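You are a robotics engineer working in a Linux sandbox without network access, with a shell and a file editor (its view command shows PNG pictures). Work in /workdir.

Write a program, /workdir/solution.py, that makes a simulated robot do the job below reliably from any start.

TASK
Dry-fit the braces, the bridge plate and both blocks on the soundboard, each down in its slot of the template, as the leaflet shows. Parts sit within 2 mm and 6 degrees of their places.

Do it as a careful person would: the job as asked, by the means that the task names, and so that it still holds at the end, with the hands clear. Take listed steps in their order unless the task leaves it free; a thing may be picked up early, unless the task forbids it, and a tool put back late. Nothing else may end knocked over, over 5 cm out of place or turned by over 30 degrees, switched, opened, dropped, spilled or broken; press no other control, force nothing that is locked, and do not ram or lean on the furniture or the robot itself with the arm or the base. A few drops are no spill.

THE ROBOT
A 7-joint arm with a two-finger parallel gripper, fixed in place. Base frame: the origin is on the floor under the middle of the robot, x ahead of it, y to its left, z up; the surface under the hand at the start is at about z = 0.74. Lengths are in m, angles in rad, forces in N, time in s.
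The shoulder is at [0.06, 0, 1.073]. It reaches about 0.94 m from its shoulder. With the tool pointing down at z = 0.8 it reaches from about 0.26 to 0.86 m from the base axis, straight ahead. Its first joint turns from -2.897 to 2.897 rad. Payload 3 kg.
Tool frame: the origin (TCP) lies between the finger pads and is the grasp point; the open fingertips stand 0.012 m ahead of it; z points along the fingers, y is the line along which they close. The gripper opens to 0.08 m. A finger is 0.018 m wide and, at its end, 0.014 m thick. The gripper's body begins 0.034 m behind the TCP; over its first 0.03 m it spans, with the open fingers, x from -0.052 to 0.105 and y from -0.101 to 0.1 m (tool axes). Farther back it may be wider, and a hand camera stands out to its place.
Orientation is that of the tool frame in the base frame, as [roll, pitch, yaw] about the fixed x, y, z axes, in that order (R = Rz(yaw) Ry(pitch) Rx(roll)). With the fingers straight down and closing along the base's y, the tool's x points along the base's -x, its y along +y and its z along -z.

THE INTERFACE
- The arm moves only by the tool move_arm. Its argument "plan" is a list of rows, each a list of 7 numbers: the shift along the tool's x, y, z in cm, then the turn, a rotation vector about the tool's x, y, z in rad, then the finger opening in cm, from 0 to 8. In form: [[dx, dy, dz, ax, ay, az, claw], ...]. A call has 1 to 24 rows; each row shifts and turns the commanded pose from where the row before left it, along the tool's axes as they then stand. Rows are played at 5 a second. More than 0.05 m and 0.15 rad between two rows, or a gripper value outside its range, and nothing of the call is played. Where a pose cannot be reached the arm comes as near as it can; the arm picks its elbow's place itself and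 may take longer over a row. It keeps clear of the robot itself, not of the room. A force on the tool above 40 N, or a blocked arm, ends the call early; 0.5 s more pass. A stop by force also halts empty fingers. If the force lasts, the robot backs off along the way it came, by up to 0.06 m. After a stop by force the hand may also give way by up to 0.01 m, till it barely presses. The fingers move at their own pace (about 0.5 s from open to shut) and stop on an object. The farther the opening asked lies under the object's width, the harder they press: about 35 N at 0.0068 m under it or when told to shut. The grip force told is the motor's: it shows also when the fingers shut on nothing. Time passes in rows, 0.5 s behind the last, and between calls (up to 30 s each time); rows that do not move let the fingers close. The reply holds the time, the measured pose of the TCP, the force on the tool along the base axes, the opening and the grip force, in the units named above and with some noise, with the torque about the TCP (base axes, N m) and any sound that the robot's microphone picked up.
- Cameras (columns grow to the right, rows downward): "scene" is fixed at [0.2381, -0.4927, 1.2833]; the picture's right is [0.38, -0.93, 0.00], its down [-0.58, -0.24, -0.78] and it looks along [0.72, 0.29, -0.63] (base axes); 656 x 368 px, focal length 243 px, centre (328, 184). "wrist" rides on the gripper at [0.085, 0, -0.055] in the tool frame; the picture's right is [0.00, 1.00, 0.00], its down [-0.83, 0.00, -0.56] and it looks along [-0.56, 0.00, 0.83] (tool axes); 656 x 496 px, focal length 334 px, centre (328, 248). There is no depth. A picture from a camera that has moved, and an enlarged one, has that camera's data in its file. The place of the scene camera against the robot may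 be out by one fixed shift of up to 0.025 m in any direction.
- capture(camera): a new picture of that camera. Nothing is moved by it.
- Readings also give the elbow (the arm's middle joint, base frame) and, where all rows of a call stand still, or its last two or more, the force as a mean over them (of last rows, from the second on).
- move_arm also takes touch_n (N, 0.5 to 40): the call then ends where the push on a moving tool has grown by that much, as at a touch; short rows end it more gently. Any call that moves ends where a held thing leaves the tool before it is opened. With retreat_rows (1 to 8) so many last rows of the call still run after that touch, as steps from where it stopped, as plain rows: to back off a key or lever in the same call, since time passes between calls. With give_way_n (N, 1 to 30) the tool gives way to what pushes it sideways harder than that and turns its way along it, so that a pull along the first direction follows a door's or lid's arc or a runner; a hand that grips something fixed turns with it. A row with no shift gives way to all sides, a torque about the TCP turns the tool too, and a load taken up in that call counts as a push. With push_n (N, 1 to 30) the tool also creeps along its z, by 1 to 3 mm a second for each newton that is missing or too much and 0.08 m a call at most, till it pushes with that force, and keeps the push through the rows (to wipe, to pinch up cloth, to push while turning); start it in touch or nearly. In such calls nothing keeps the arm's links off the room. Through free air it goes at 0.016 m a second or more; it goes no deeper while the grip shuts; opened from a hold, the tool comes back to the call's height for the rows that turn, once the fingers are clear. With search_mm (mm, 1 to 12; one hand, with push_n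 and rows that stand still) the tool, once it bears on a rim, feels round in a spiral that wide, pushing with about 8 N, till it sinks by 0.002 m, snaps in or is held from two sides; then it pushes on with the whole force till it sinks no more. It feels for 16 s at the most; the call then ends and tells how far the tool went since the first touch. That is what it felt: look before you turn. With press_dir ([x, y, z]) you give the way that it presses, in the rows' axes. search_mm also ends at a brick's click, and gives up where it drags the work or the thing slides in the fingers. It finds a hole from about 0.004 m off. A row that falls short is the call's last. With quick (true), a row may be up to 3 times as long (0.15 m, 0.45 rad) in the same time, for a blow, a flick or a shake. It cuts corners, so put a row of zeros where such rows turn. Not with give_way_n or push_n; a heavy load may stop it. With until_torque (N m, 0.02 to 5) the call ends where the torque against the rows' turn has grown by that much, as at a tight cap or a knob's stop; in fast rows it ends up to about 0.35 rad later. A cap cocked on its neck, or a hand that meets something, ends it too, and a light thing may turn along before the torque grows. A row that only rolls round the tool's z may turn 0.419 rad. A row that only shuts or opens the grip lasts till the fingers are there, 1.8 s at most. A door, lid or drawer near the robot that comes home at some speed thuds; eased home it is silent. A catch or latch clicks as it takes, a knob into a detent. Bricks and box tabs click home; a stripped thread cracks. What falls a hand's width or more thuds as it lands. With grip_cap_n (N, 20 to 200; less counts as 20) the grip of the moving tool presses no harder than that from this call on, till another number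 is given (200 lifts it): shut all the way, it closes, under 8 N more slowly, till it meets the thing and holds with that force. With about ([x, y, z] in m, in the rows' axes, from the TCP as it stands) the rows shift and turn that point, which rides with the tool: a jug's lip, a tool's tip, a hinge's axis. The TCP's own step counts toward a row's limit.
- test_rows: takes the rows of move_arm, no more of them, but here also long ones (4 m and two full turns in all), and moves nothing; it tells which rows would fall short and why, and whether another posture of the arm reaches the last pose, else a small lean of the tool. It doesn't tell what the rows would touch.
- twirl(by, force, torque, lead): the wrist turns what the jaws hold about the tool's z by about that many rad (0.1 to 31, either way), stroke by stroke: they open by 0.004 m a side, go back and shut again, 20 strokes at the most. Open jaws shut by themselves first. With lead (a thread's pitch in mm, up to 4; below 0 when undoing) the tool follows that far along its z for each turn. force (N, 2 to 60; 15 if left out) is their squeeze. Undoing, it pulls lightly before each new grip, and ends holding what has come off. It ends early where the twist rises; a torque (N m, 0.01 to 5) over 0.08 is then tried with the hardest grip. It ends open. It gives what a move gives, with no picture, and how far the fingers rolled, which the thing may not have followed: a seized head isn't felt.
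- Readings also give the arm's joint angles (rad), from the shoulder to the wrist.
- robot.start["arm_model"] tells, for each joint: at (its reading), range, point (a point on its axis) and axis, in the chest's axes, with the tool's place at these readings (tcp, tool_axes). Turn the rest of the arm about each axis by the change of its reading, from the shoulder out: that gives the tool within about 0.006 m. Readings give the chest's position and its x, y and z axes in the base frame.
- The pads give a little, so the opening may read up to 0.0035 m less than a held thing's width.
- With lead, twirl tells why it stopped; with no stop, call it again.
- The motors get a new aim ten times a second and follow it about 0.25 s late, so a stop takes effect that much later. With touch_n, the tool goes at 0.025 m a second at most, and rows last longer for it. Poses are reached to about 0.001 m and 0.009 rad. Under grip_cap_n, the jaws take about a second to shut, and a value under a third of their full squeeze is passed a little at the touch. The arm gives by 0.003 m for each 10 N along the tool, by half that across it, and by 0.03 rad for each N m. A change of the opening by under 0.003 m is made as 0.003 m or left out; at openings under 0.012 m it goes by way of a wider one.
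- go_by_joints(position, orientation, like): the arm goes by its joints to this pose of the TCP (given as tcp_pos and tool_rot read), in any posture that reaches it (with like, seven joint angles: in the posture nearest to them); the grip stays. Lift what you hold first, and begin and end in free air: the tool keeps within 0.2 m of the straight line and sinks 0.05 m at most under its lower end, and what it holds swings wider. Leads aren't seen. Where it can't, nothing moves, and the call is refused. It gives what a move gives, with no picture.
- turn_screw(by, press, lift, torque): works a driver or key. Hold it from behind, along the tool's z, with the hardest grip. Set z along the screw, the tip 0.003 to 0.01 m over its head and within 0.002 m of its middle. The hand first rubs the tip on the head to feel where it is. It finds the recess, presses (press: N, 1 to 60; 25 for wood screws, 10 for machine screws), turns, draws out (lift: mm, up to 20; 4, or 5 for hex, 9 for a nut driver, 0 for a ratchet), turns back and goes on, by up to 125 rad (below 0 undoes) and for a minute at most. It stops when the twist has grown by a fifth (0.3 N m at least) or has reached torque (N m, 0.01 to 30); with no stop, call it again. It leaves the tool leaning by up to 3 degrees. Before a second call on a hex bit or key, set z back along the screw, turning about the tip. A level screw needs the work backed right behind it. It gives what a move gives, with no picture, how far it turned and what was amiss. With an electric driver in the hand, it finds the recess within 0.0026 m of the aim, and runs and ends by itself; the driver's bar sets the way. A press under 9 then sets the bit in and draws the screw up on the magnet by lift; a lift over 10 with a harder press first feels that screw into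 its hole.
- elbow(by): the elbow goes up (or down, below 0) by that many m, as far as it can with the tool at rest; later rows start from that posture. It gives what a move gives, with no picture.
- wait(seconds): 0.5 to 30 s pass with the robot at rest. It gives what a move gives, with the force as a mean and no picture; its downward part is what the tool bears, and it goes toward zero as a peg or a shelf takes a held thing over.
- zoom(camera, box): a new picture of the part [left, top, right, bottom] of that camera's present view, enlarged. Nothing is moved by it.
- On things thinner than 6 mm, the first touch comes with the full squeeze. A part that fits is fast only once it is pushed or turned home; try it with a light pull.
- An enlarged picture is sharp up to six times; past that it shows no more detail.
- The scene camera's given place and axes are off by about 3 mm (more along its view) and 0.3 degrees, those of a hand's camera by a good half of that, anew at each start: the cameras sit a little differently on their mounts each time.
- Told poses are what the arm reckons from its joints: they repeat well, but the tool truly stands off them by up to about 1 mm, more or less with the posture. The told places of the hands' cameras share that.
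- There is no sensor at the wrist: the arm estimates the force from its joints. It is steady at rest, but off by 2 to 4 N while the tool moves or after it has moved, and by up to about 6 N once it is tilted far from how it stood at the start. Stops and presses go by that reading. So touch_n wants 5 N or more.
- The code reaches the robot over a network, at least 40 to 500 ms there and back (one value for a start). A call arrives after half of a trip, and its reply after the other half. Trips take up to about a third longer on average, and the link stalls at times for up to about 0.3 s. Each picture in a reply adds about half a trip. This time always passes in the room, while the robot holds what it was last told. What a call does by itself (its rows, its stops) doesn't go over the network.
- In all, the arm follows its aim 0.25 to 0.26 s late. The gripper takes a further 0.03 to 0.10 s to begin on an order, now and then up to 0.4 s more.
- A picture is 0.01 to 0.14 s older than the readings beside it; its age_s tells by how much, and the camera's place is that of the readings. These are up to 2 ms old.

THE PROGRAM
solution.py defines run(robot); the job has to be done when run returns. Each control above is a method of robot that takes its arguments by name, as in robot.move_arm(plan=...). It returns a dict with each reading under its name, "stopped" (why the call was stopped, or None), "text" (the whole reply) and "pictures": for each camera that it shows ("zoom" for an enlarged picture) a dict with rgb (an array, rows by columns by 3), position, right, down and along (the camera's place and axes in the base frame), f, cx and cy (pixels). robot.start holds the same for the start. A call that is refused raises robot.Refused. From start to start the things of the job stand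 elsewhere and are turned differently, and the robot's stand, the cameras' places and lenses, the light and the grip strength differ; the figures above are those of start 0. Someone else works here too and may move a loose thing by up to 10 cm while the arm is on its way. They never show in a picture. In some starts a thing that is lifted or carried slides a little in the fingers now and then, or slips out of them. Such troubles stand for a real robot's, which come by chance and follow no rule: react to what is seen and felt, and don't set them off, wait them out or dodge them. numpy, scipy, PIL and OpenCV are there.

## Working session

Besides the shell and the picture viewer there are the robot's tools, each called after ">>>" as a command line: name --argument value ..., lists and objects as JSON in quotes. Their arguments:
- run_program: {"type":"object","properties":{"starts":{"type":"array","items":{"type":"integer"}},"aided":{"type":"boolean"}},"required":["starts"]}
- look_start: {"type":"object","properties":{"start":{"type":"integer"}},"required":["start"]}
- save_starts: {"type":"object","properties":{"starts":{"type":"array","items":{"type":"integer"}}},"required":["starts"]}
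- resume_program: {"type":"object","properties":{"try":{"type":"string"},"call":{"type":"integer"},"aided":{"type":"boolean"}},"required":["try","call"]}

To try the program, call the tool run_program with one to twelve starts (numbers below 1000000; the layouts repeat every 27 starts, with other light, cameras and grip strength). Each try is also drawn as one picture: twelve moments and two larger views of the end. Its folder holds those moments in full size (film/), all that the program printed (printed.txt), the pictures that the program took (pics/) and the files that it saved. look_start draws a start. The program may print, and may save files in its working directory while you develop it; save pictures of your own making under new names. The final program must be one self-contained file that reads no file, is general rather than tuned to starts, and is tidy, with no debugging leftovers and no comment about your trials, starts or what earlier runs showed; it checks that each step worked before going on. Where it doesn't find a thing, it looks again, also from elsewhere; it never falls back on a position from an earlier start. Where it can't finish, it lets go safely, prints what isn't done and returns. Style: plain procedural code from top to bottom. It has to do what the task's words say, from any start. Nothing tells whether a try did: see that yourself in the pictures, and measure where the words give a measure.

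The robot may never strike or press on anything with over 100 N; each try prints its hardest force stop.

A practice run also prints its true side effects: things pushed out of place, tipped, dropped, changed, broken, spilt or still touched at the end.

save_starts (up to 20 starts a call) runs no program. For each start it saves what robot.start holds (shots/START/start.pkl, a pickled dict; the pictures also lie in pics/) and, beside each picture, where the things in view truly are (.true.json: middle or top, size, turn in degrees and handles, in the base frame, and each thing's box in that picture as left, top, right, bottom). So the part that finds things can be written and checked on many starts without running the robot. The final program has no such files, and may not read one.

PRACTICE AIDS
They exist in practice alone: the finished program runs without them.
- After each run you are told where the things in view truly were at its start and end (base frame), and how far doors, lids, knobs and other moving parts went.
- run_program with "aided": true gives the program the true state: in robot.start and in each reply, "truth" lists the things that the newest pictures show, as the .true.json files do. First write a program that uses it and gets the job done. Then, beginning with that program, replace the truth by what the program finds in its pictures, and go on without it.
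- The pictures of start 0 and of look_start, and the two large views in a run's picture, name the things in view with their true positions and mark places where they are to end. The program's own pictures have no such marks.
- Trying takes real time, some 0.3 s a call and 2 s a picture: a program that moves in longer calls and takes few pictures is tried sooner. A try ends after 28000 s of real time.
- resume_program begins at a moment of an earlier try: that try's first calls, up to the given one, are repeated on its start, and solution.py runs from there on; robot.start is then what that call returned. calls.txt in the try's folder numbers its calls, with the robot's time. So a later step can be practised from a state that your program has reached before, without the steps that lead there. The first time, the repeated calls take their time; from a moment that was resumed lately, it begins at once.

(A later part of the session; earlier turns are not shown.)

View /workdir/pics/m_scene.png

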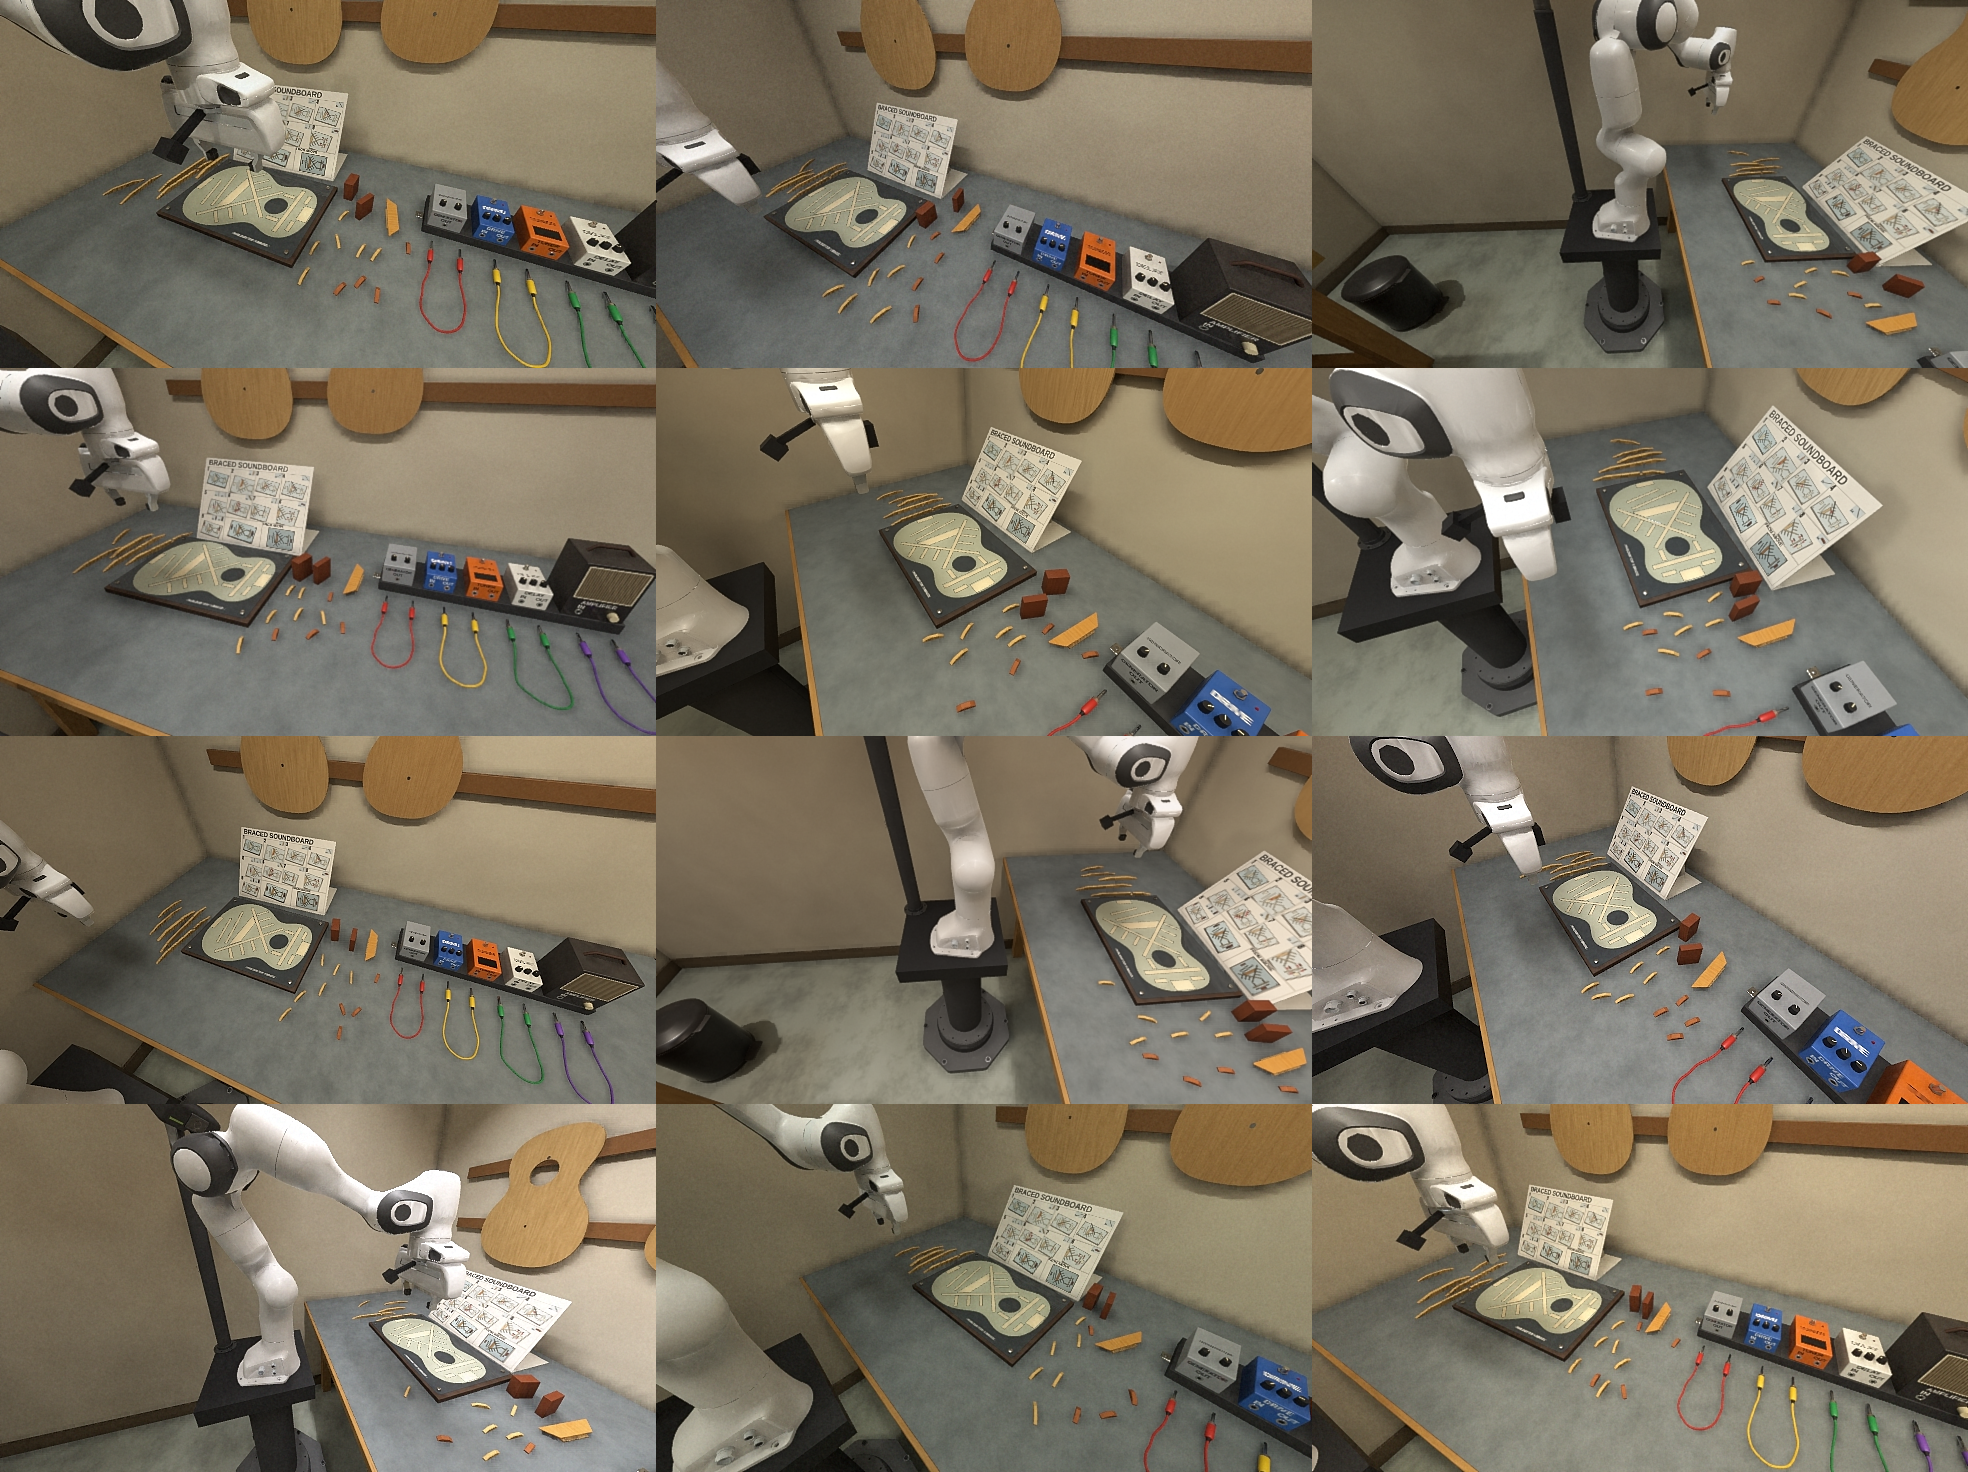

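View /workdir/pics/m_wrist.png

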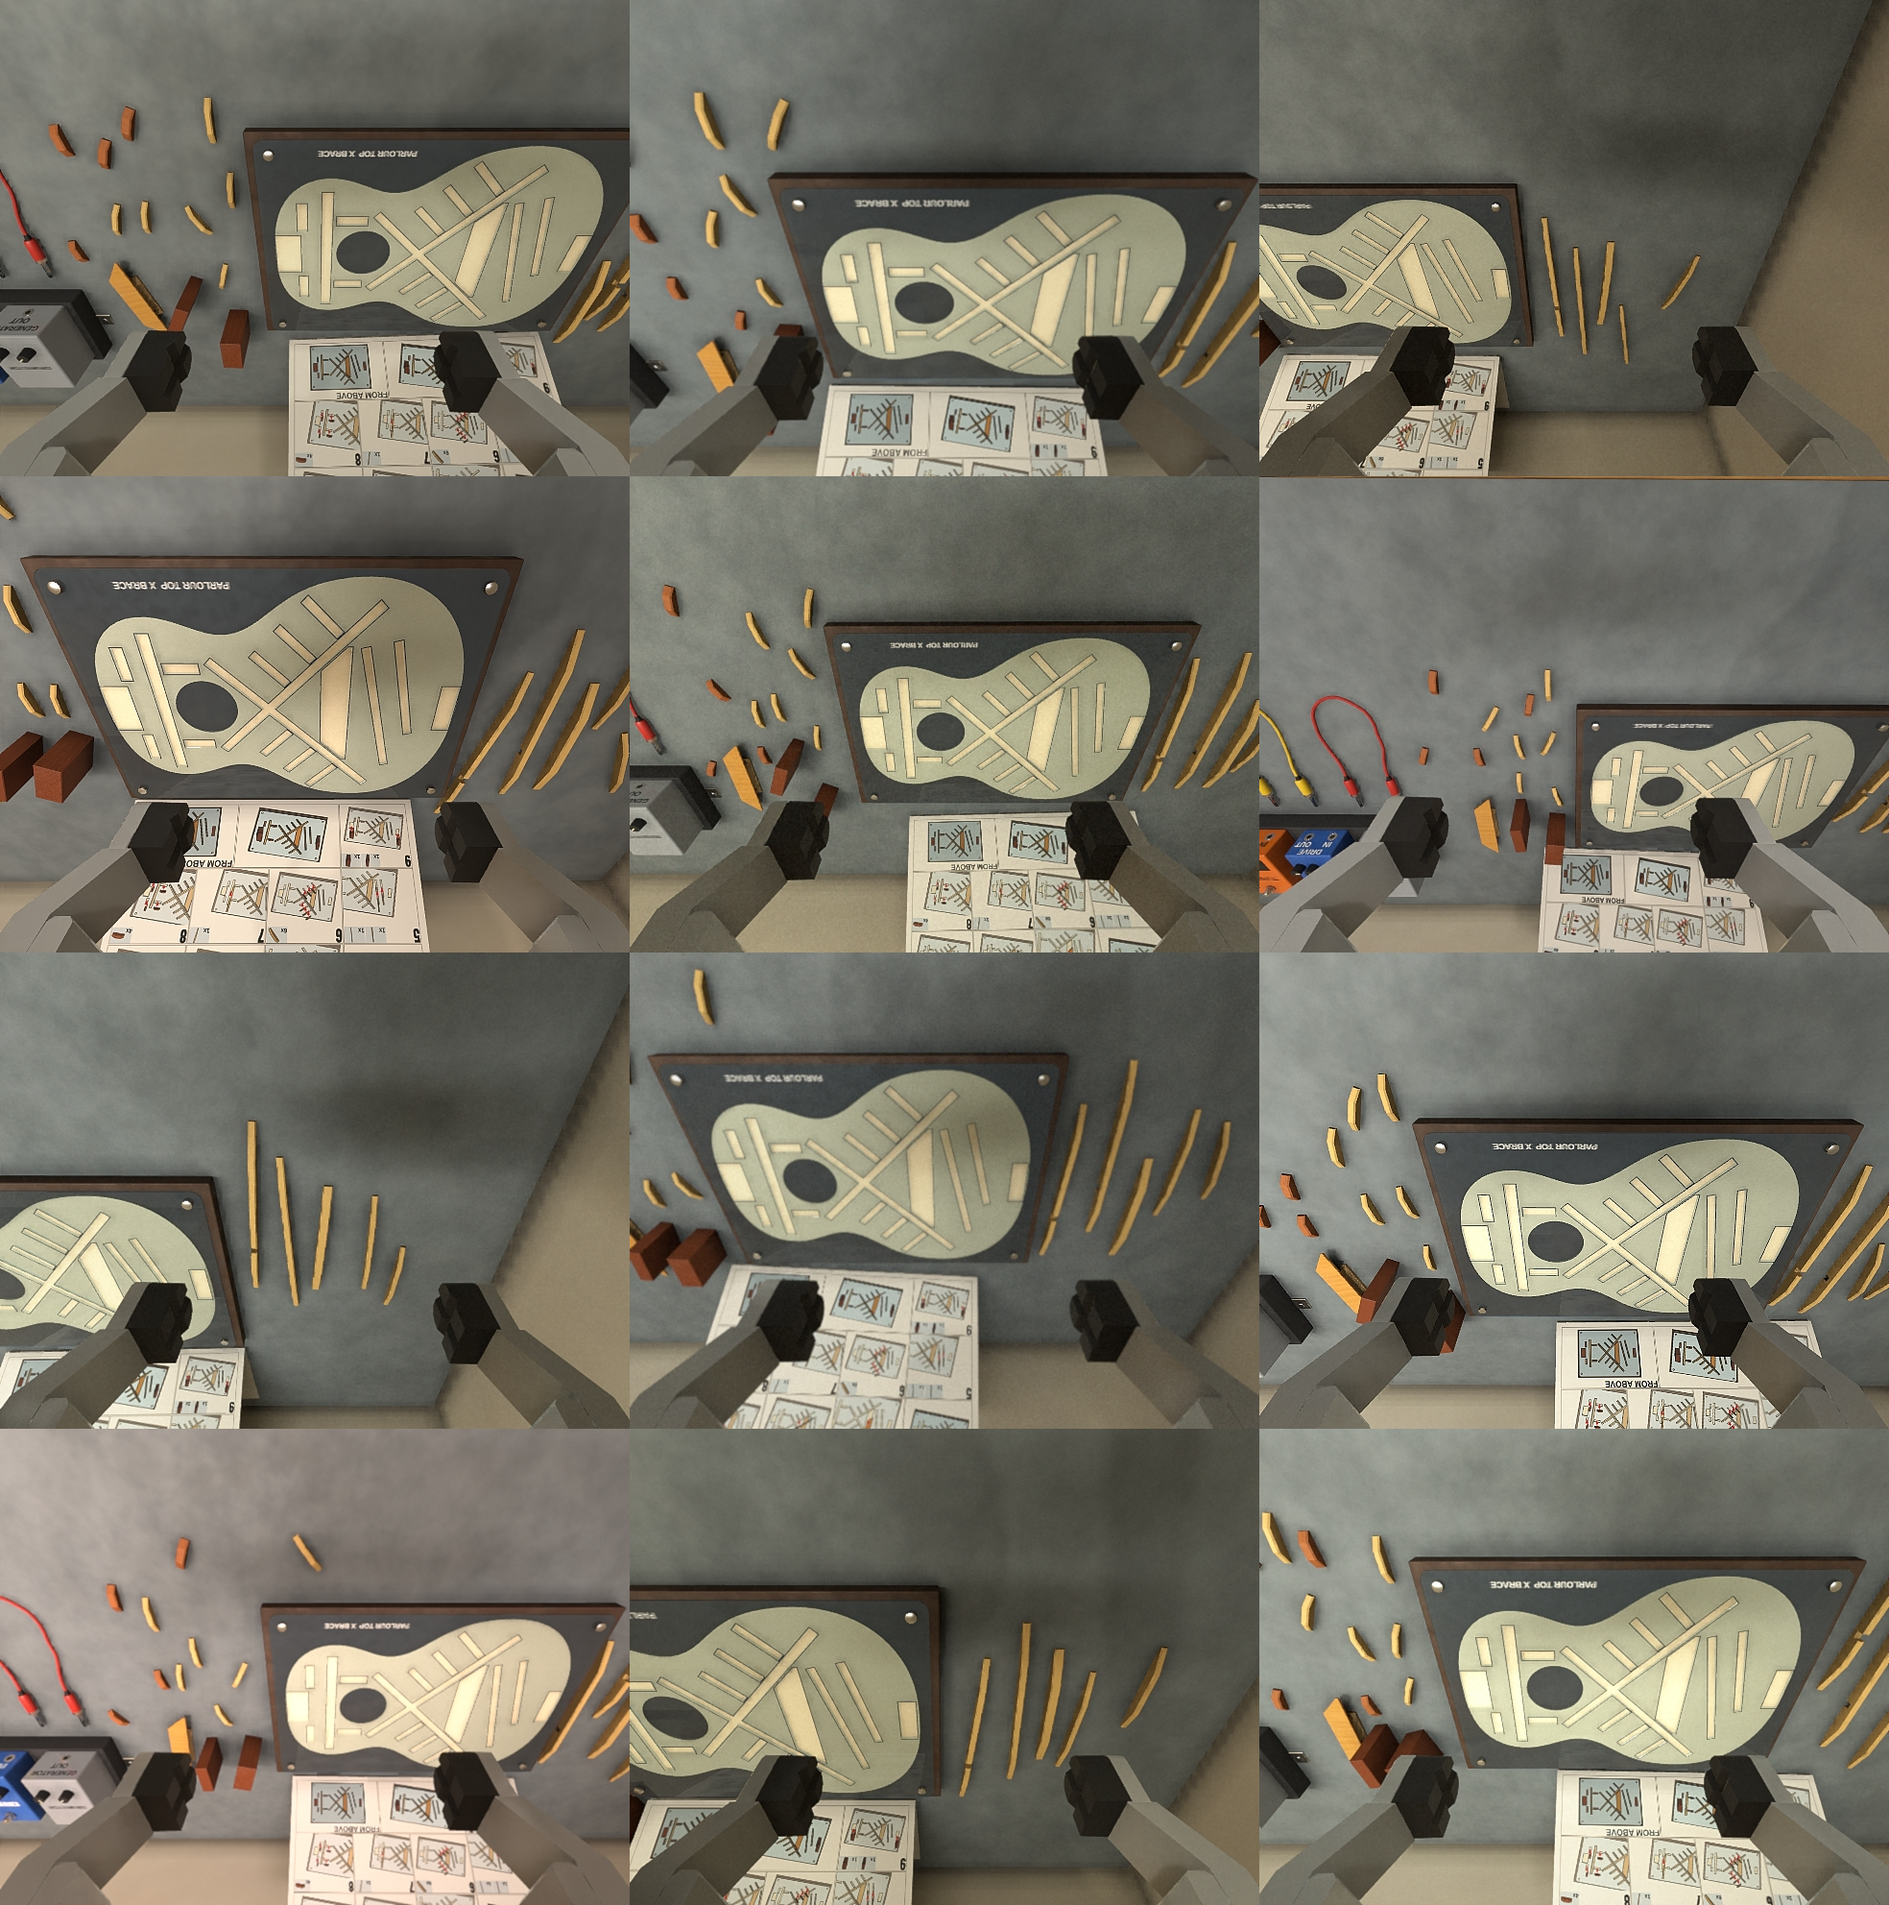

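```bash
cd /workdir; mkdir -p dev; cat > dev/lib0.py <<'EOF'
import numpy as np, time, pickle
from scipy.spatial.transform import Rotation as Rot
DOWN=np.diag([-1.,1.,-1.])
class S: pass
def Rz(a): return Rot.from_rotvec([0,0,a]).as_matrix()
def Ry(a): return Rot.from_rotvec([0,a,0]).as_matrix()
def Rx(a): return Rot.from_rotvec([a,0,0]).as_matrix()
def pose(r): return np.array(r['tcp_pos']), Rot.from_euler('xyz',r['tool_rot']).as_matrix()
def goto(robot,p,R,claw,step=0.04,astep=0.12,**kw):
    p0,R0=pose(S.last)
    p=np.array(p,float)
    rv=Rot.from_matrix(R0.T@R).as_rotvec()
    n=int(max(1,np.ceil(np.linalg.norm(p-p0)/step),np.ceil(np.linalg.norm(rv)/astep)))
    rows=[];Rk=R0
    for k in range(n):
        rows.append([*(Rk.T@(p-p0)/n*100),*(rv/n),claw*100]); Rk=Rk@Rot.from_rotvec(rv/n).as_matrix()
    for i in range(0,n,24):
        t=time.time()
        S.last=robot.move_arm(plan=[[float(x) for x in r] for r in rows[i:i+24]],**kw)
    p1,R1=pose(S.last)
    print('goto',p.round(4),'err mm',((p1-p)*1000).round(1),'rot',Rot.from_matrix(R1@R.T).as_rotvec().round(4),S.last['stopped'],'F',S.last['force'],'op',S.last['opening'],S.last['grip_force'],'q',S.last['joint angles'],list(S.last['pictures']),round(time.time()-t,1))
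    return S.last
EOF
cat dev/lib0.py > solution.py; cat >> solution.py <<'EOF'
def run(robot):
    S.last=robot.start
    print(robot.start.get('truth'))
    out={}
    r=goto(robot,[0.55,-0.08,1.0],Ry(-0.5)@DOWN,0.08)
    print(r['text'])
    r=robot.zoom(camera='wrist',box=[164,124,492,372]); print(r['text']); print({k:(v if k!='rgb' else v.shape) for k,v in r['pictures']['zoom'].items()})
    r=goto(robot,[0.62,-0.08,1.0],Ry(-0.1)@DOWN,0.08)
    r=goto(robot,[0.66,-0.08,0.98],Ry(-0.35)@DOWN,0.08)
    r=goto(robot,[0.68,-0.08,1.0],Ry(0.55)@DOWN,0.08)
    r=goto(robot,[0.62,-0.42,0.92],DOWN,0.08)
    print(r.get('truth'))
    r=goto(robot,[0.68,-0.45,0.87],DOWN,0.08)
    r=goto(robot,[0.68,-0.5,0.87],Rz(1.0)@DOWN,0.08)
    r=goto(robot,[0.62,-0.42,0.95],DOWN,0.08)
    r=goto(robot,[0.62,0.27,0.95],DOWN,0.08)
    r=goto(robot,[0.68,0.27,0.86],DOWN,0.08)
EOF
```

```text
(no output)
```

>>> run_program --starts '[0]' --aided true

```text
start 0: the program ran to its end; ended at 22 s after 11 calls; force stops 0; side effects: none; picture: runs/003_start0/film.png
truly, at the start (base frame, m): lower cross brace middle [0.686, 0.226, 0.748], turned -2.0 degrees; upper cross brace middle [0.714, 0.257, 0.747], turned 0.0 degrees; transverse bar middle [0.781, 0.196, 0.747], turned 1.0 degrees; long tone bar middle [0.578, 0.323, 0.746], turned 7.0 degrees; short tone bar middle [0.559, 0.387, 0.746], turned -23.0 degrees; finger brace middle [0.581, -0.326, 0.746], turned -5.0 degrees; finger brace middle [0.721, -0.358, 0.746], turned -16.0 degrees; finger brace middle [0.498, -0.336, 0.746], turned -3.0 degrees; finger brace middle [0.624, -0.375, 0.746], turned 30.0 degrees; finger brace middle [0.624, -0.481, 0.746], turned -17.0 degrees; finger brace middle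 [0.62, -0.442, 0.746], turned -11.0 degrees; cedar brace middle [0.501, -0.427, 0.745], turned -21.0 degrees; cedar brace middle [0.535, -0.465, 0.745], turned -22.0 degrees; cedar brace middle [0.52, -0.509, 0.745], turned 7.0 degrees; cedar brace middle [0.675, -0.554, 0.745], turned 10.0 degrees; neck block middle [0.823, -0.347, 0.774], turned -93.0 degrees
truly, at the end (base frame, m): lower cross brace middle [0.686, 0.226, 0.748], turned -2.0 degrees; upper cross brace middle [0.714, 0.257, 0.747], turned 0.0 degrees; transverse bar middle [0.781, 0.196, 0.747], turned 1.0 degrees; long tone bar middle [0.578, 0.323, 0.746], turned 7.0 degrees; short tone bar middle [0.559, 0.387, 0.746], turned -23.0 degrees; finger brace middle [0.581, -0.326, 0.746], turned -5.0 degrees; finger brace middle [0.721, -0.358, 0.746], turned -16.0 degrees; finger brace middle [0.498, -0.336, 0.746], turned -3.0 degrees; finger brace middle [0.624, -0.375, 0.746], turned 30.0 degrees; finger brace middle [0.624, -0.481, 0.746], turned -17.0 degrees; finger brace middle [0.62, -0.442, 0.746], turned -11.0 degrees; cedar brace middle [0.501, -0.427, 0.745], turned -21.0 degrees; cedar brace middle [0.535, -0.465, 0.745], turned -22.0 degrees; cedar brace middle [0.52, -0.509, 0.745], turned 7.0 degrees; cedar brace middle [0.675, -0.554, 0.745], turned 10.0 degrees; neck block middle [0.823, -0.347, 0.774], turned -93.0 degrees
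: -23.0, 'tilt': 0, 'foot_top_z': [0.74, 0.753]}, {'name': 'finger brace', 'centre': [0.581, -0.326, 0.746], 'size': [0.048, 0.007, 0.012], 'yaw': -5.0, 'tilt': 0, 'foot_top_z': [0.74, 0.752]}, {'name': 'finger brace', 'centre': [0.721, -0.358, 0.746], 'size': [0.048, 0.007, 0.012], 'yaw': -16.0, 'tilt': 0, 'foot_top_z': [0.74, 0.752]}, {'name': 'finger brace', 'centre': [0.498, -0.336, 0.746], 'size': [0.048, 0.007, 0.012], 'yaw': -3.0, 'tilt': 0, 'foot_top_z': [0.74, 0.752]}, {'name': 'finger brace', 'centre': [0.624, -0.375, 0.746], 'size': [0.048, 0.007, 0.012], 'yaw': 30.0, 'tilt': 0, 'foot_top_z': [0.74, 0.752]}, {'name': 'finger brace', 'centre': [0.624, -0.481, 0.746], 'size': [0.048, 0.007, 0.012], 'yaw': -17.0, 'tilt': 0, 'foot_top_z': [0.74, 0.752]}, {'name': 'finger brace', 'centre': [0.62, -0.442, 0.746], 'size': [0.048, 0.007, 0.012], 'yaw': -11.0, 'tilt': 0, 'foot_top_z': [0.74, 0.752]}, {'name': 'cedar brace', 'centre': [0.501, -0.427, 0.745], 'size': [0.036, 0.01, 0.011], 'yaw': -21.0, 'tilt': 0, 'foot_top_z': [0.74, 0.751]}, {'name': 'cedar brace', 'centre': [0.535, -0.465, 0.745], 'size': [0.036, 0.01, 0.011], 'yaw': -22.0, 'tilt': 0, 'foot_top_z': [0.74, 0.751]}, {'name': 'cedar brace', 'centre': [0.52, -0.509, 0.745], 'size': [0.036, 0.01, 0.011], 'yaw': 7.0, 'tilt': 0, 'foot_top_z': [0.74, 0.751]}, {'name': 'cedar brace', 'centre': [0.675, -0.554, 0.745], 'size': [0.036, 0.01, 0.011], 'yaw': 10.0, 'tilt': 0, 'foot_top_z': [0.74, 0.751]}, {'name': 'neck block', 'centre': [0.823, -0.347, 0.774], 'size': [0.03, 0.058, 0.068], 'yaw': -93.0, 'tilt': 0, 'foot_top_z': [0.74, 0.808]}]
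goto [ 0.68 -0.45  0.87] err mm [-1.3 -1.4 -0.6] rot [-0.0056  0.003  -0.0076] None F [-1.5, -0.5, 0.9] op 0.0801 0.1 q [-0.255, 1.04, -0.62, 1.129, 0.578, 1.138, -0.859] [] 0.4
goto [ 0.68 -0.5   0.87] err mm [ 0.6  0.1 -0.9] rot [ 0.0003 -0.0069  0.0006] None F [1.6, 0.5, 0.2] op 0.0801 0.0 q [-0.483, 1.157, -0.429, 0.815, 0.421, 1.23, -1.812] [] 0.7
goto [ 0.62 -0.42  0.95] err mm [0.  1.3 1.1] rot [-0.0036  0.005  -0.0006] None F [2.1, -1.4, -0.8] op 0.0801 0.1 q [-0.084, 0.716, -0.719, 1.529, 0.501, 1.091, -0.915] [] 0.8
goto [0.62 0.27 0.95] err mm [ 1.1 -1.   2.2] rot [ 0.0056 -0.     -0.0036] None F [0.5, -1.3, 0.0] op 0.0801 0.0 q [1.005, 0.419, -0.607, 1.908, 0.307, 0.904, 0.25] [] 1.4
goto [0.68 0.27 0.86] err mm [0.2 0.9 0.4] rot [-0.0056 -0.      0.0066] None F [0.9, -0.3, 0.4] op 0.0801 0.1 q [0.859, 0.724, -0.52, 1.677, 0.443, 0.86, 0.147] [] 0.4
```

>>> save_starts --starts '[12,13,14,15,16,17,18,19,20,21,22,23,24,25,26]'

```text
shots/12: start.pkl, pics/000_scene.true.json, pics/000_wrist.true.json
shots/13: start.pkl, pics/000_scene.true.json, pics/000_wrist.true.json
shots/14: start.pkl, pics/000_scene.true.json, pics/000_wrist.true.json
shots/15: start.pkl, pics/000_scene.true.json, pics/000_wrist.true.json
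shots/16: start.pkl, pics/000_scene.true.json, pics/000_wrist.true.json
shots/17: start.pkl, pics/000_scene.true.json, pics/000_wrist.true.json
shots/18: start.pkl, pics/000_scene.true.json, pics/000_wrist.true.json
shots/19: start.pkl, pics/000_scene.true.json, pics/000_wrist.true.json
shots/20: start.pkl, pics/000_scene.true.json, pics/000_wrist.true.json
shots/21: start.pkl, pics/000_scene.true.json, pics/000_wrist.true.json
shots/22: start.pkl, pics/000_scene.true.json, pics/000_wrist.true.json
shots/23: start.pkl, pics/000_scene.true.json, pics/000_wrist.true.json
shots/24: start.pkl, pics/000_scene.true.json, pics/000_wrist.true.json
shots/25: start.pkl, pics/000_scene.true.json, pics/000_wrist.true.json
shots/26: start.pkl, pics/000_scene.true.json, pics/000_wrist.true.json
```

```bash
cd /workdir; ls runs/003_start0 runs/003_start0/*/; cut -c1-400 runs/003_start0/printed.txt; cat runs/003_start0/calls.txt | cut -c1-300
cat dev/lib0.py > solution.py; cat >> solution.py <<'EOF'
def cap(robot,boxes=()):
    r=robot.capture(camera='wrist')
    for b in boxes: robot.zoom(camera='wrist',box=b)
    return r
def run(robot):
    S.last=robot.start
    r=goto(robot,[0.55,-0.08,1.0],Ry(0.5)@DOWN,0.08); r=cap(robot,[[164,60,492,308]]); print(r.keys(), r['text'])
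    r=goto(robot,[0.66,-0.08,1.0],Ry(-0.35)@DOWN,0.08); cap(robot,[[164,124,492,372]])
    r=goto(robot,[0.62,-0.08,1.0],Ry(-0.7)@DOWN,0.08); cap(robot,[[164,24,492,272],[164,124,492,372]])
    r=goto(robot,[0.62,-0.42,0.92],DOWN,0.08); cap(robot)
    r=goto(robot,[0.68,-0.45,0.87],DOWN,0.08); cap(robot,[[164,60,492,308]])
    r=goto(robot,[0.68,-0.52,0.87],Rz(1.0)@DOWN,0.08); cap(robot,[[164,60,492,308]])
    r=goto(robot,[0.68,-0.42,0.87],Rz(-1.0)@DOWN,0.08); cap(robot,[[164,60,492,308]])
    r=goto(robot,[0.62,-0.42,0.95],DOWN,0.08)
    r=goto(robot,[0.62,0.27,0.95],DOWN,0.08); cap(robot)
    r=goto(robot,[0.68,0.17,0.86],Rz(1.4)@DOWN,0.08); cap(robot,[[164,60,492,308]])
    r=goto(robot,[0.68,0.37,0.86],Rz(-1.4)@DOWN,0.08); cap(robot,[[164,60,492,308]])
EOF
```

```text
runs/003_start0:
calls.txt
film
film.png
pics
printed.txt
solution.py

runs/003_start0/film/:
00_0s.png
01_0s.png
02_7s.png
03_7s.png
04_7s.png
05_13s.png
06_13s.png
07_20s.png
08_20s.png
09_20s.png
10_22s.png
11_22s.png

runs/003_start0/pics/:
000_scene.json
000_scene.png
000_wrist.json
000_wrist.png
002_zoom.json
002_zoom.png
[{'name': 'lower cross brace', 'centre': [0.686, 0.226, 0.748], 'size': [0.255, 0.008, 0.015], 'yaw': -2.0, 'tilt': 0, 'foot_top_z': [0.74, 0.755]}, {'name': 'upper cross brace', 'centre': [0.714, 0.257, 0.747], 'size': [0.255, 0.008, 0.015], 'yaw': 0.0, 'tilt': 0, 'foot_top_z': [0.74, 0.755]}, {'name': 'transverse bar', 'centre': [0.781, 0.196, 0.747], 'size': [0.18, 0.011, 0.015], 'yaw': 1.0, 't
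goto [ 0.55 -0.08  1.  ] err mm [-0.7 -0.5  0.4] rot [ 0.0032 -0.001   0.0011] None F [0.7, -1.1, 0.6] op 0.0801 0.1 q [0.529, -0.239, -0.757, 2.674, -0.25, 0.159, -0.019] [] 0.4
t: 1.6
tcp_pos: [0.5493, -0.0805, 1.0004]
tool_rot: [3.138, 0.501, 3.141]
force: [0.7, -1.1, 0.6]
torque: [0.06, 0.01, 0.09]
opening: 0.0801
grip_force: 0.1
joint angles: [0.529, -0.239, -0.757, 2.674, -0.25, 0.159, -0.019]
elbow: [0.0741, -0.0569, 1.3939]
joints allow a turn about the tool's z of: [2.618, -4.363]
chest position: [-0.0001, -0.0001, 1.0731]
chest axes: [[1.0, 0.0, 0.0001], [0.0, 1.0, 0.0001], [-0.0001, -0.0001, 1.0]]
2.00 times; it has an f, cx and cy of its own
{'position': array([ 0.4477, -0.08  ,  1.0071]), 'right': array([-0.004 ,  1.    ,  0.0037]), 'down': array([ 0.4554, -0.0015,  0.8903]), 'along': array([ 0.8903,  0.0052, -0.4554]), 'f': 668.8, 'cx': 328.0, 'cy': 248.0, 'age_s': 0.029, 'rgb': (496, 656, 3)}
goto [ 0.62 -0.08  1.  ] err mm [0.6 0.6 0.6] rot [ 0.0016  0.001  -0.0014] None F [-0.1, 0.0, 0.1] op 0.0801 0.1 q [0.665, 0.131, -0.82, 2.175, 0.159, 0.785, -0.253] [] 0.4
goto [ 0.66 -0.08  0.98] err mm [ 0.2 -0.6 -1.2] rot [-0.0062  0.001  -0.0017] None F [-1.2, 1.1, 1.6] op 0.0801 0.1 q [0.639, 0.232, -0.766, 2.22, 0.442, 0.436, -0.457] [] 0.4
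goto [ 0.68 -0.08  1.  ] err mm [-0.6  0.7 -0.2] rot [ 0.0004 -0.004   0.0054] None F [0.8, -1.4, 0.1] op 0.0801 0.1 q [0.316, 0.796, -0.668, 1.185, 0.304, 1.831, -0.325] [] 0.6
goto [ 0.62 -0.42  0.92] err mm [-0.5  0.4  1. ] rot [0.0066 0.002  0.0036] None F [-0.4, 1.1, 0.6] op 0.0801 0.1 q [-0.091, 0.759, -0.709, 1.539, 0.546, 1.054, -0.946] [] 0.7
[{'name': 'lower cross brace', 'centre': [0.686, 0.226, 0.748], 'size': [0.255, 0.008, 0.015], 'yaw': -2.0, 'tilt': 0, 'foot_top_z': [0.74, 0.755]}, {'name': 'upper cross brace', 'centre': [0.714, 0.257, 0.747], 'size': [0.255, 0.008, 0.015], 'yaw': 0.0, 'tilt': 0, 'foot_top_z': [0.74, 0.755]}, {'name': 'transverse bar', 'centre': [0.781, 0.196, 0.747], 'size': [0.18, 0.011, 0.015], 'yaw': 1.0, 't
goto [ 0.68 -0.45  0.87] err mm [-1.3 -1.4 -0.6] rot [-0.0056  0.003  -0.0076] None F [-1.5, -0.5, 0.9] op 0.0801 0.1 q [-0.255, 1.04, -0.62, 1.129, 0.578, 1.138, -0.859] [] 0.4
goto [ 0.68 -0.5   0.87] err mm [ 0.6  0.1 -0.9] rot [ 0.0003 -0.0069  0.0006] None F [1.6, 0.5, 0.2] op 0.0801 0.0 q [-0.483, 1.157, -0.429, 0.815, 0.421, 1.23, -1.812] [] 0.7
goto [ 0.62 -0.42  0.95] err mm [0.  1.3 1.1] rot [-0.0036  0.005  -0.0006] None F [2.1, -1.4, -0.8] op 0.0801 0.1 q [-0.084, 0.716, -0.719, 1.529, 0.501, 1.091, -0.915] [] 0.8
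goto [0.62 0.27 0.95] err mm [ 1.1 -1.   2.2] rot [ 0.0056 -0.     -0.0036] None F [0.5, -1.3, 0.0] op 0.0801 0.0 q [1.005, 0.419, -0.607, 1.908, 0.307, 0.904, 0.25] [] 1.4
goto [0.68 0.27 0.86] err mm [0.2 0.9 0.4] rot [-0.0056 -0.      0.0066] None F [0.9, -0.3, 0.4] op 0.0801 0.1 q [0.859, 0.724, -0.52, 1.677, 0.443, 0.86, 0.147] [] 0.4
1 1.6 s move_arm
2 1.7 s zoom
3 3.2 s move_arm
4 4.4 s move_arm
5 6.8 s move_arm
6 9.2 s move_arm
7 10.4 s move_arm
8 12.8 s move_arm
9 15.2 s move_arm
10 20.2 s move_arm
11 21.5 s move_arm
```

>>> run_program --starts '[0]' --aided true

```text
start 0: the program ran to its end; ended at 36 s after 30 calls; force stops 0; side effects: none; picture: runs/005_start0/film.png
truly, at the start (base frame, m): lower cross brace middle [0.686, 0.226, 0.748], turned -2.0 degrees; upper cross brace middle [0.714, 0.257, 0.747], turned 0.0 degrees; transverse bar middle [0.781, 0.196, 0.747], turned 1.0 degrees; long tone bar middle [0.578, 0.323, 0.746], turned 7.0 degrees; short tone bar middle [0.559, 0.387, 0.746], turned -23.0 degrees; finger brace middle [0.581, -0.326, 0.746], turned -5.0 degrees; finger brace middle [0.721, -0.358, 0.746], turned -16.0 degrees; finger brace middle [0.498, -0.336, 0.746], turned -3.0 degrees; finger brace middle [0.624, -0.375, 0.746], turned 30.0 degrees; finger brace middle [0.624, -0.481, 0.746], turned -17.0 degrees; finger brace middle [0.62, -0.442, 0.746], turned -11.0 degrees; cedar brace middle [0.501, -0.427, 0.745], turned -21.0 degrees; cedar brace middle [0.535, -0.465, 0.745], turned -22.0 degrees; cedar brace middle [0.52, -0.509, 0.745], turned 7.0 degrees; cedar brace middle [0.675, -0.554, 0.745], turned 10.0 degrees; neck block middle [0.823, -0.347, 0.774], turned -93.0 degrees
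truly, at the end (base frame, m): lower cross brace middle [0.686, 0.226, 0.748], turned -2.0 degrees; upper cross brace middle [0.714, 0.257, 0.747], turned 0.0 degrees; transverse bar middle [0.781, 0.196, 0.747], turned 1.0 degrees; long tone bar middle [0.578, 0.323, 0.746], turned 7.0 degrees; short tone bar middle [0.559, 0.387, 0.746], turned -23.0 degrees; finger brace middle [0.581, -0.326, 0.746], turned -5.0 degrees; finger brace middle [0.721, -0.358, 0.746], turned -16.0 degrees; finger brace middle [0.498, -0.336, 0.746], turned -3.0 degrees; finger brace middle [0.624, -0.375, 0.746], turned 30.0 degrees; finger brace middle [0.624, -0.481, 0.746], turned -17.0 degrees; finger brace middle [0.62, -0.442, 0.746], turned -11.0 degrees; cedar brace middle [0.501, -0.427, 0.745], turned -21.0 degrees; cedar brace middle [0.535, -0.465, 0.745], turned -22.0 degrees; cedar brace middle [0.52, -0.509, 0.745], turned 7.0 degrees; cedar brace middle [0.675, -0.554, 0.745], turned 10.0 degrees; neck block middle [0.823, -0.347, 0.774], turned -93.0 degrees
goto [ 0.55 -0.08  1.  ] err mm [-0.1  0.5  0.3] rot [ 0.0014  0.003  -0.0014] None F [3.0, -1.2, -0.5] op 0.0801 0.1 q [0.569, 0.3, -0.764, 1.92, 0.101, 1.501, -0.257] [] 0.6
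dict_keys(['stopped', 'text', 'taken', 'truth', 'pictures']) taken
goto [ 0.66 -0.08  1.  ] err mm [-0.3 -1.1  0.3] rot [ 0.0015 -0.003   0.001 ] None F [-1.4, -0.7, 0.7] op 0.0801 0.1 q [0.553, 0.164, -0.689, 2.218, 0.326, 0.466, -0.379] [] 0.7
goto [ 0.62 -0.08  1.  ] err mm [0.3 0.4 0.7] rot [-0.0042 -0.007   0.003 ] None F [-0.5, -0.7, 0.9] op 0.0801 0.1 q [0.412, 0.059, -0.401, 2.377, 1.389, 0.01, -1.372] [] 0.5
goto [ 0.62 -0.42  0.92] err mm [-0.7  1.2 -1.2] rot [0.0016 0.011  0.0006] None F [-0.8, -0.9, 0.5] op 0.0801 0.1 q [-0.087, 0.763, -0.71, 1.541, 0.541, 1.051, -0.937] [] 0.9
goto [ 0.68 -0.45  0.87] err mm [-0.5 -0.3 -0.3] rot [ 0.0006 -0.002  -0.0016] None F [0.7, 0.0, 1.4] op 0.0801 0.0 q [-0.257, 1.038, -0.614, 1.131, 0.579, 1.136, -0.869] [] 0.4
goto [ 0.68 -0.52  0.87] err mm [-1.4  0.2  0.4] rot [ 0.0006 -0.0046  0.0016] None F [0.7, -0.5, -0.4] op 0.0801 0.0 q [-0.592, 1.332, -0.408, 0.463, 0.407, 1.381, -1.775] [] 0.7
goto [ 0.68 -0.42  0.87] err mm [ 0.6 -0.9 -0.8] rot [ 0.0009 -0.0013  0.0004] None F [0.9, -0.1, -0.5] op 0.0801 0.0 q [-0.19, 0.976, -0.611, 1.253, 0.569, 1.082, 0.143] [] 1.3
goto [ 0.62 -0.42  0.95] err mm [0.4 0.9 0.6] rot [-0.0036  0.004  -0.0056] None F [0.6, -1.3, -1.6] op 0.0801 0.0 q [-0.211, 0.654, -0.543, 1.538, 0.365, 1.052, -0.84] [] 0.9
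goto [0.62 0.27 0.95] err mm [ 0.  -0.4  1.9] rot [-0.0016  0.005  -0.0036] None F [1.0, -1.8, 0.0] op 0.0801 0.0 q [0.726, 0.367, -0.298, 1.909, 0.136, 0.89, 0.363] [] 1.3
goto [0.68 0.17 0.86] err mm [ 0.6  1.  -0.2] rot [ 0.0047 -0.0024  0.0106] None F [-0.3, 0.9, 1.1] op 0.0801 0.0 q [0.319, 0.559, -0.056, 1.854, 0.051, 0.728, -1.175] [] 0.8
goto [0.68 0.37 0.86] err mm [0.6 0.  0.3] rot [ 0.0017  0.0019 -0.0066] None F [1.6, -0.8, 1.5] op 0.0801 0.1 q [0.929, 0.864, -0.517, 1.433, 0.473, 0.97, 1.698] [] 1.5
```

View /workdir/runs/003_start0/film.png

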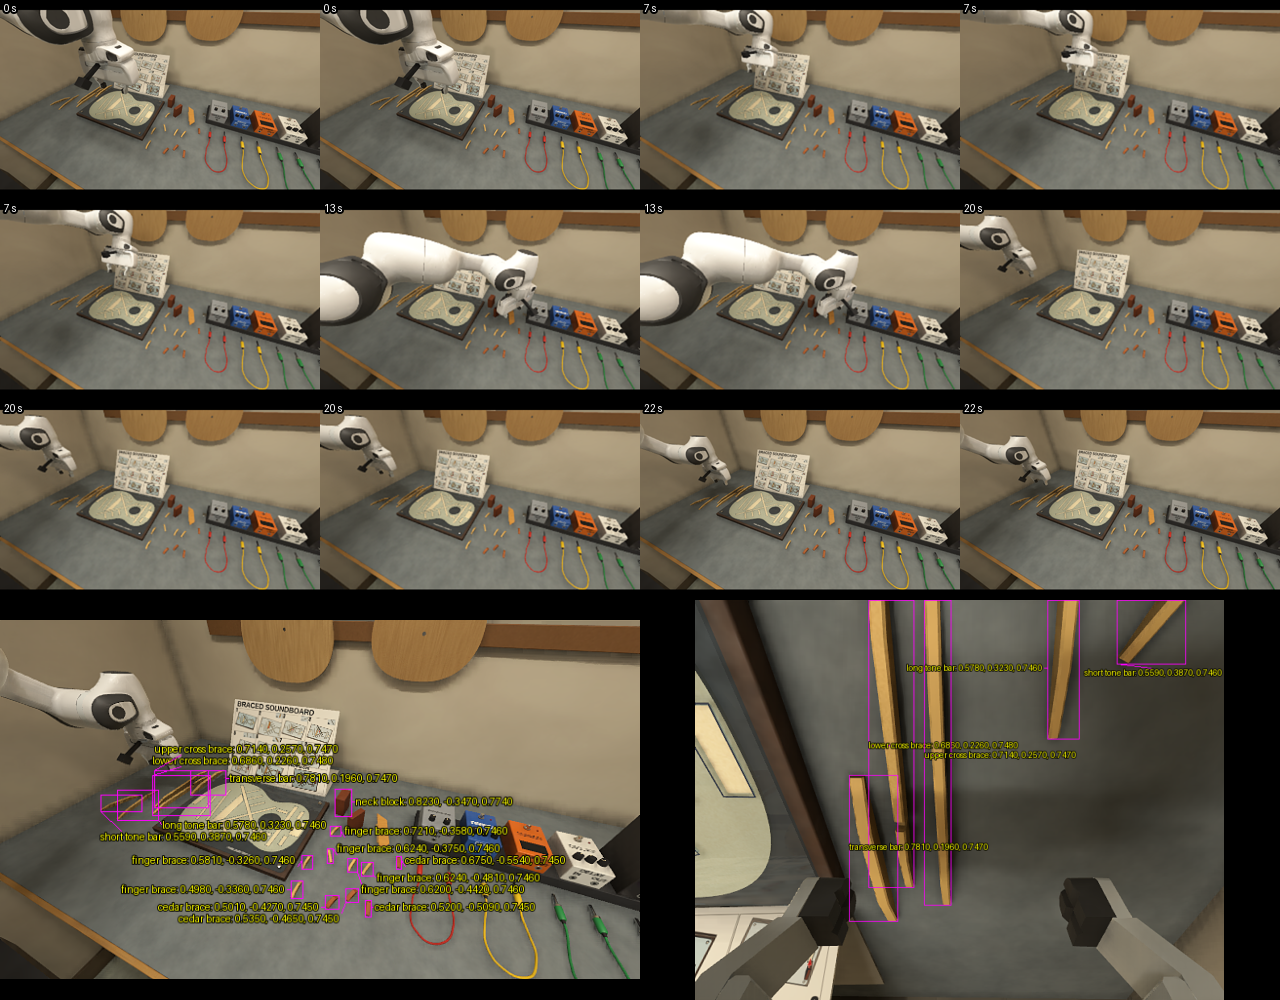

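```bash
cd /workdir; cat > dev/mont.py <<'EOF'
import sys,glob,os
from PIL import Image, ImageDraw
out=sys.argv[1]; cols=int(sys.argv[2]); fs=sys.argv[3:]
ims=[Image.open(f).convert('RGB') for f in fs]
w=max(i.width for i in ims);h=max(i.height for i in ims)
W=Image.new('RGB',(w*cols,h*((len(ims)+cols-1)//cols)))
for k,(i,f) in enumerate(zip(ims,fs)):
    ImageDraw.Draw(i).text((4,4),os.path.basename(f),fill=(255,255,0))
    W.paste(i,((k%cols)*w,(k//cols)*h))
W.save(out)
EOF
ls runs/005_start0/pics/*.png; cd runs/005_start0/pics; python3 /workdir/dev/mont.py /workdir/pics/a.png 3 $(ls *.png | sed -n 3,8p); python3 /workdir/dev/mont.py /workdir/pics/b.png 3 $(ls *.png | sed -n 9,14p);python3 /workdir/dev/mont.py /workdir/pics/c.png 3 $(ls *.png | sed -n 15,23p)
```

```text
runs/005_start0/pics/000_scene.png
runs/005_start0/pics/000_wrist.png
runs/005_start0/pics/002_wrist.png
runs/005_start0/pics/003_zoom.png
runs/005_start0/pics/005_wrist.png
runs/005_start0/pics/006_zoom.png
runs/005_start0/pics/009_wrist.png
runs/005_start0/pics/010_zoom.png
runs/005_start0/pics/011_zoom.png
runs/005_start0/pics/013_wrist.png
runs/005_start0/pics/016_wrist.png
runs/005_start0/pics/017_zoom.png
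runs/005_start0/pics/019_wrist.png
runs/005_start0/pics/020_zoom.png
runs/005_start0/pics/023_wrist.png
runs/005_start0/pics/024_zoom.png
runs/005_start0/pics/028_wrist.png
runs/005_start0/pics/030_wrist.png
runs/005_start0/pics/031_zoom.png
runs/005_start0/pics/034_wrist.png
runs/005_start0/pics/035_zoom.png
```

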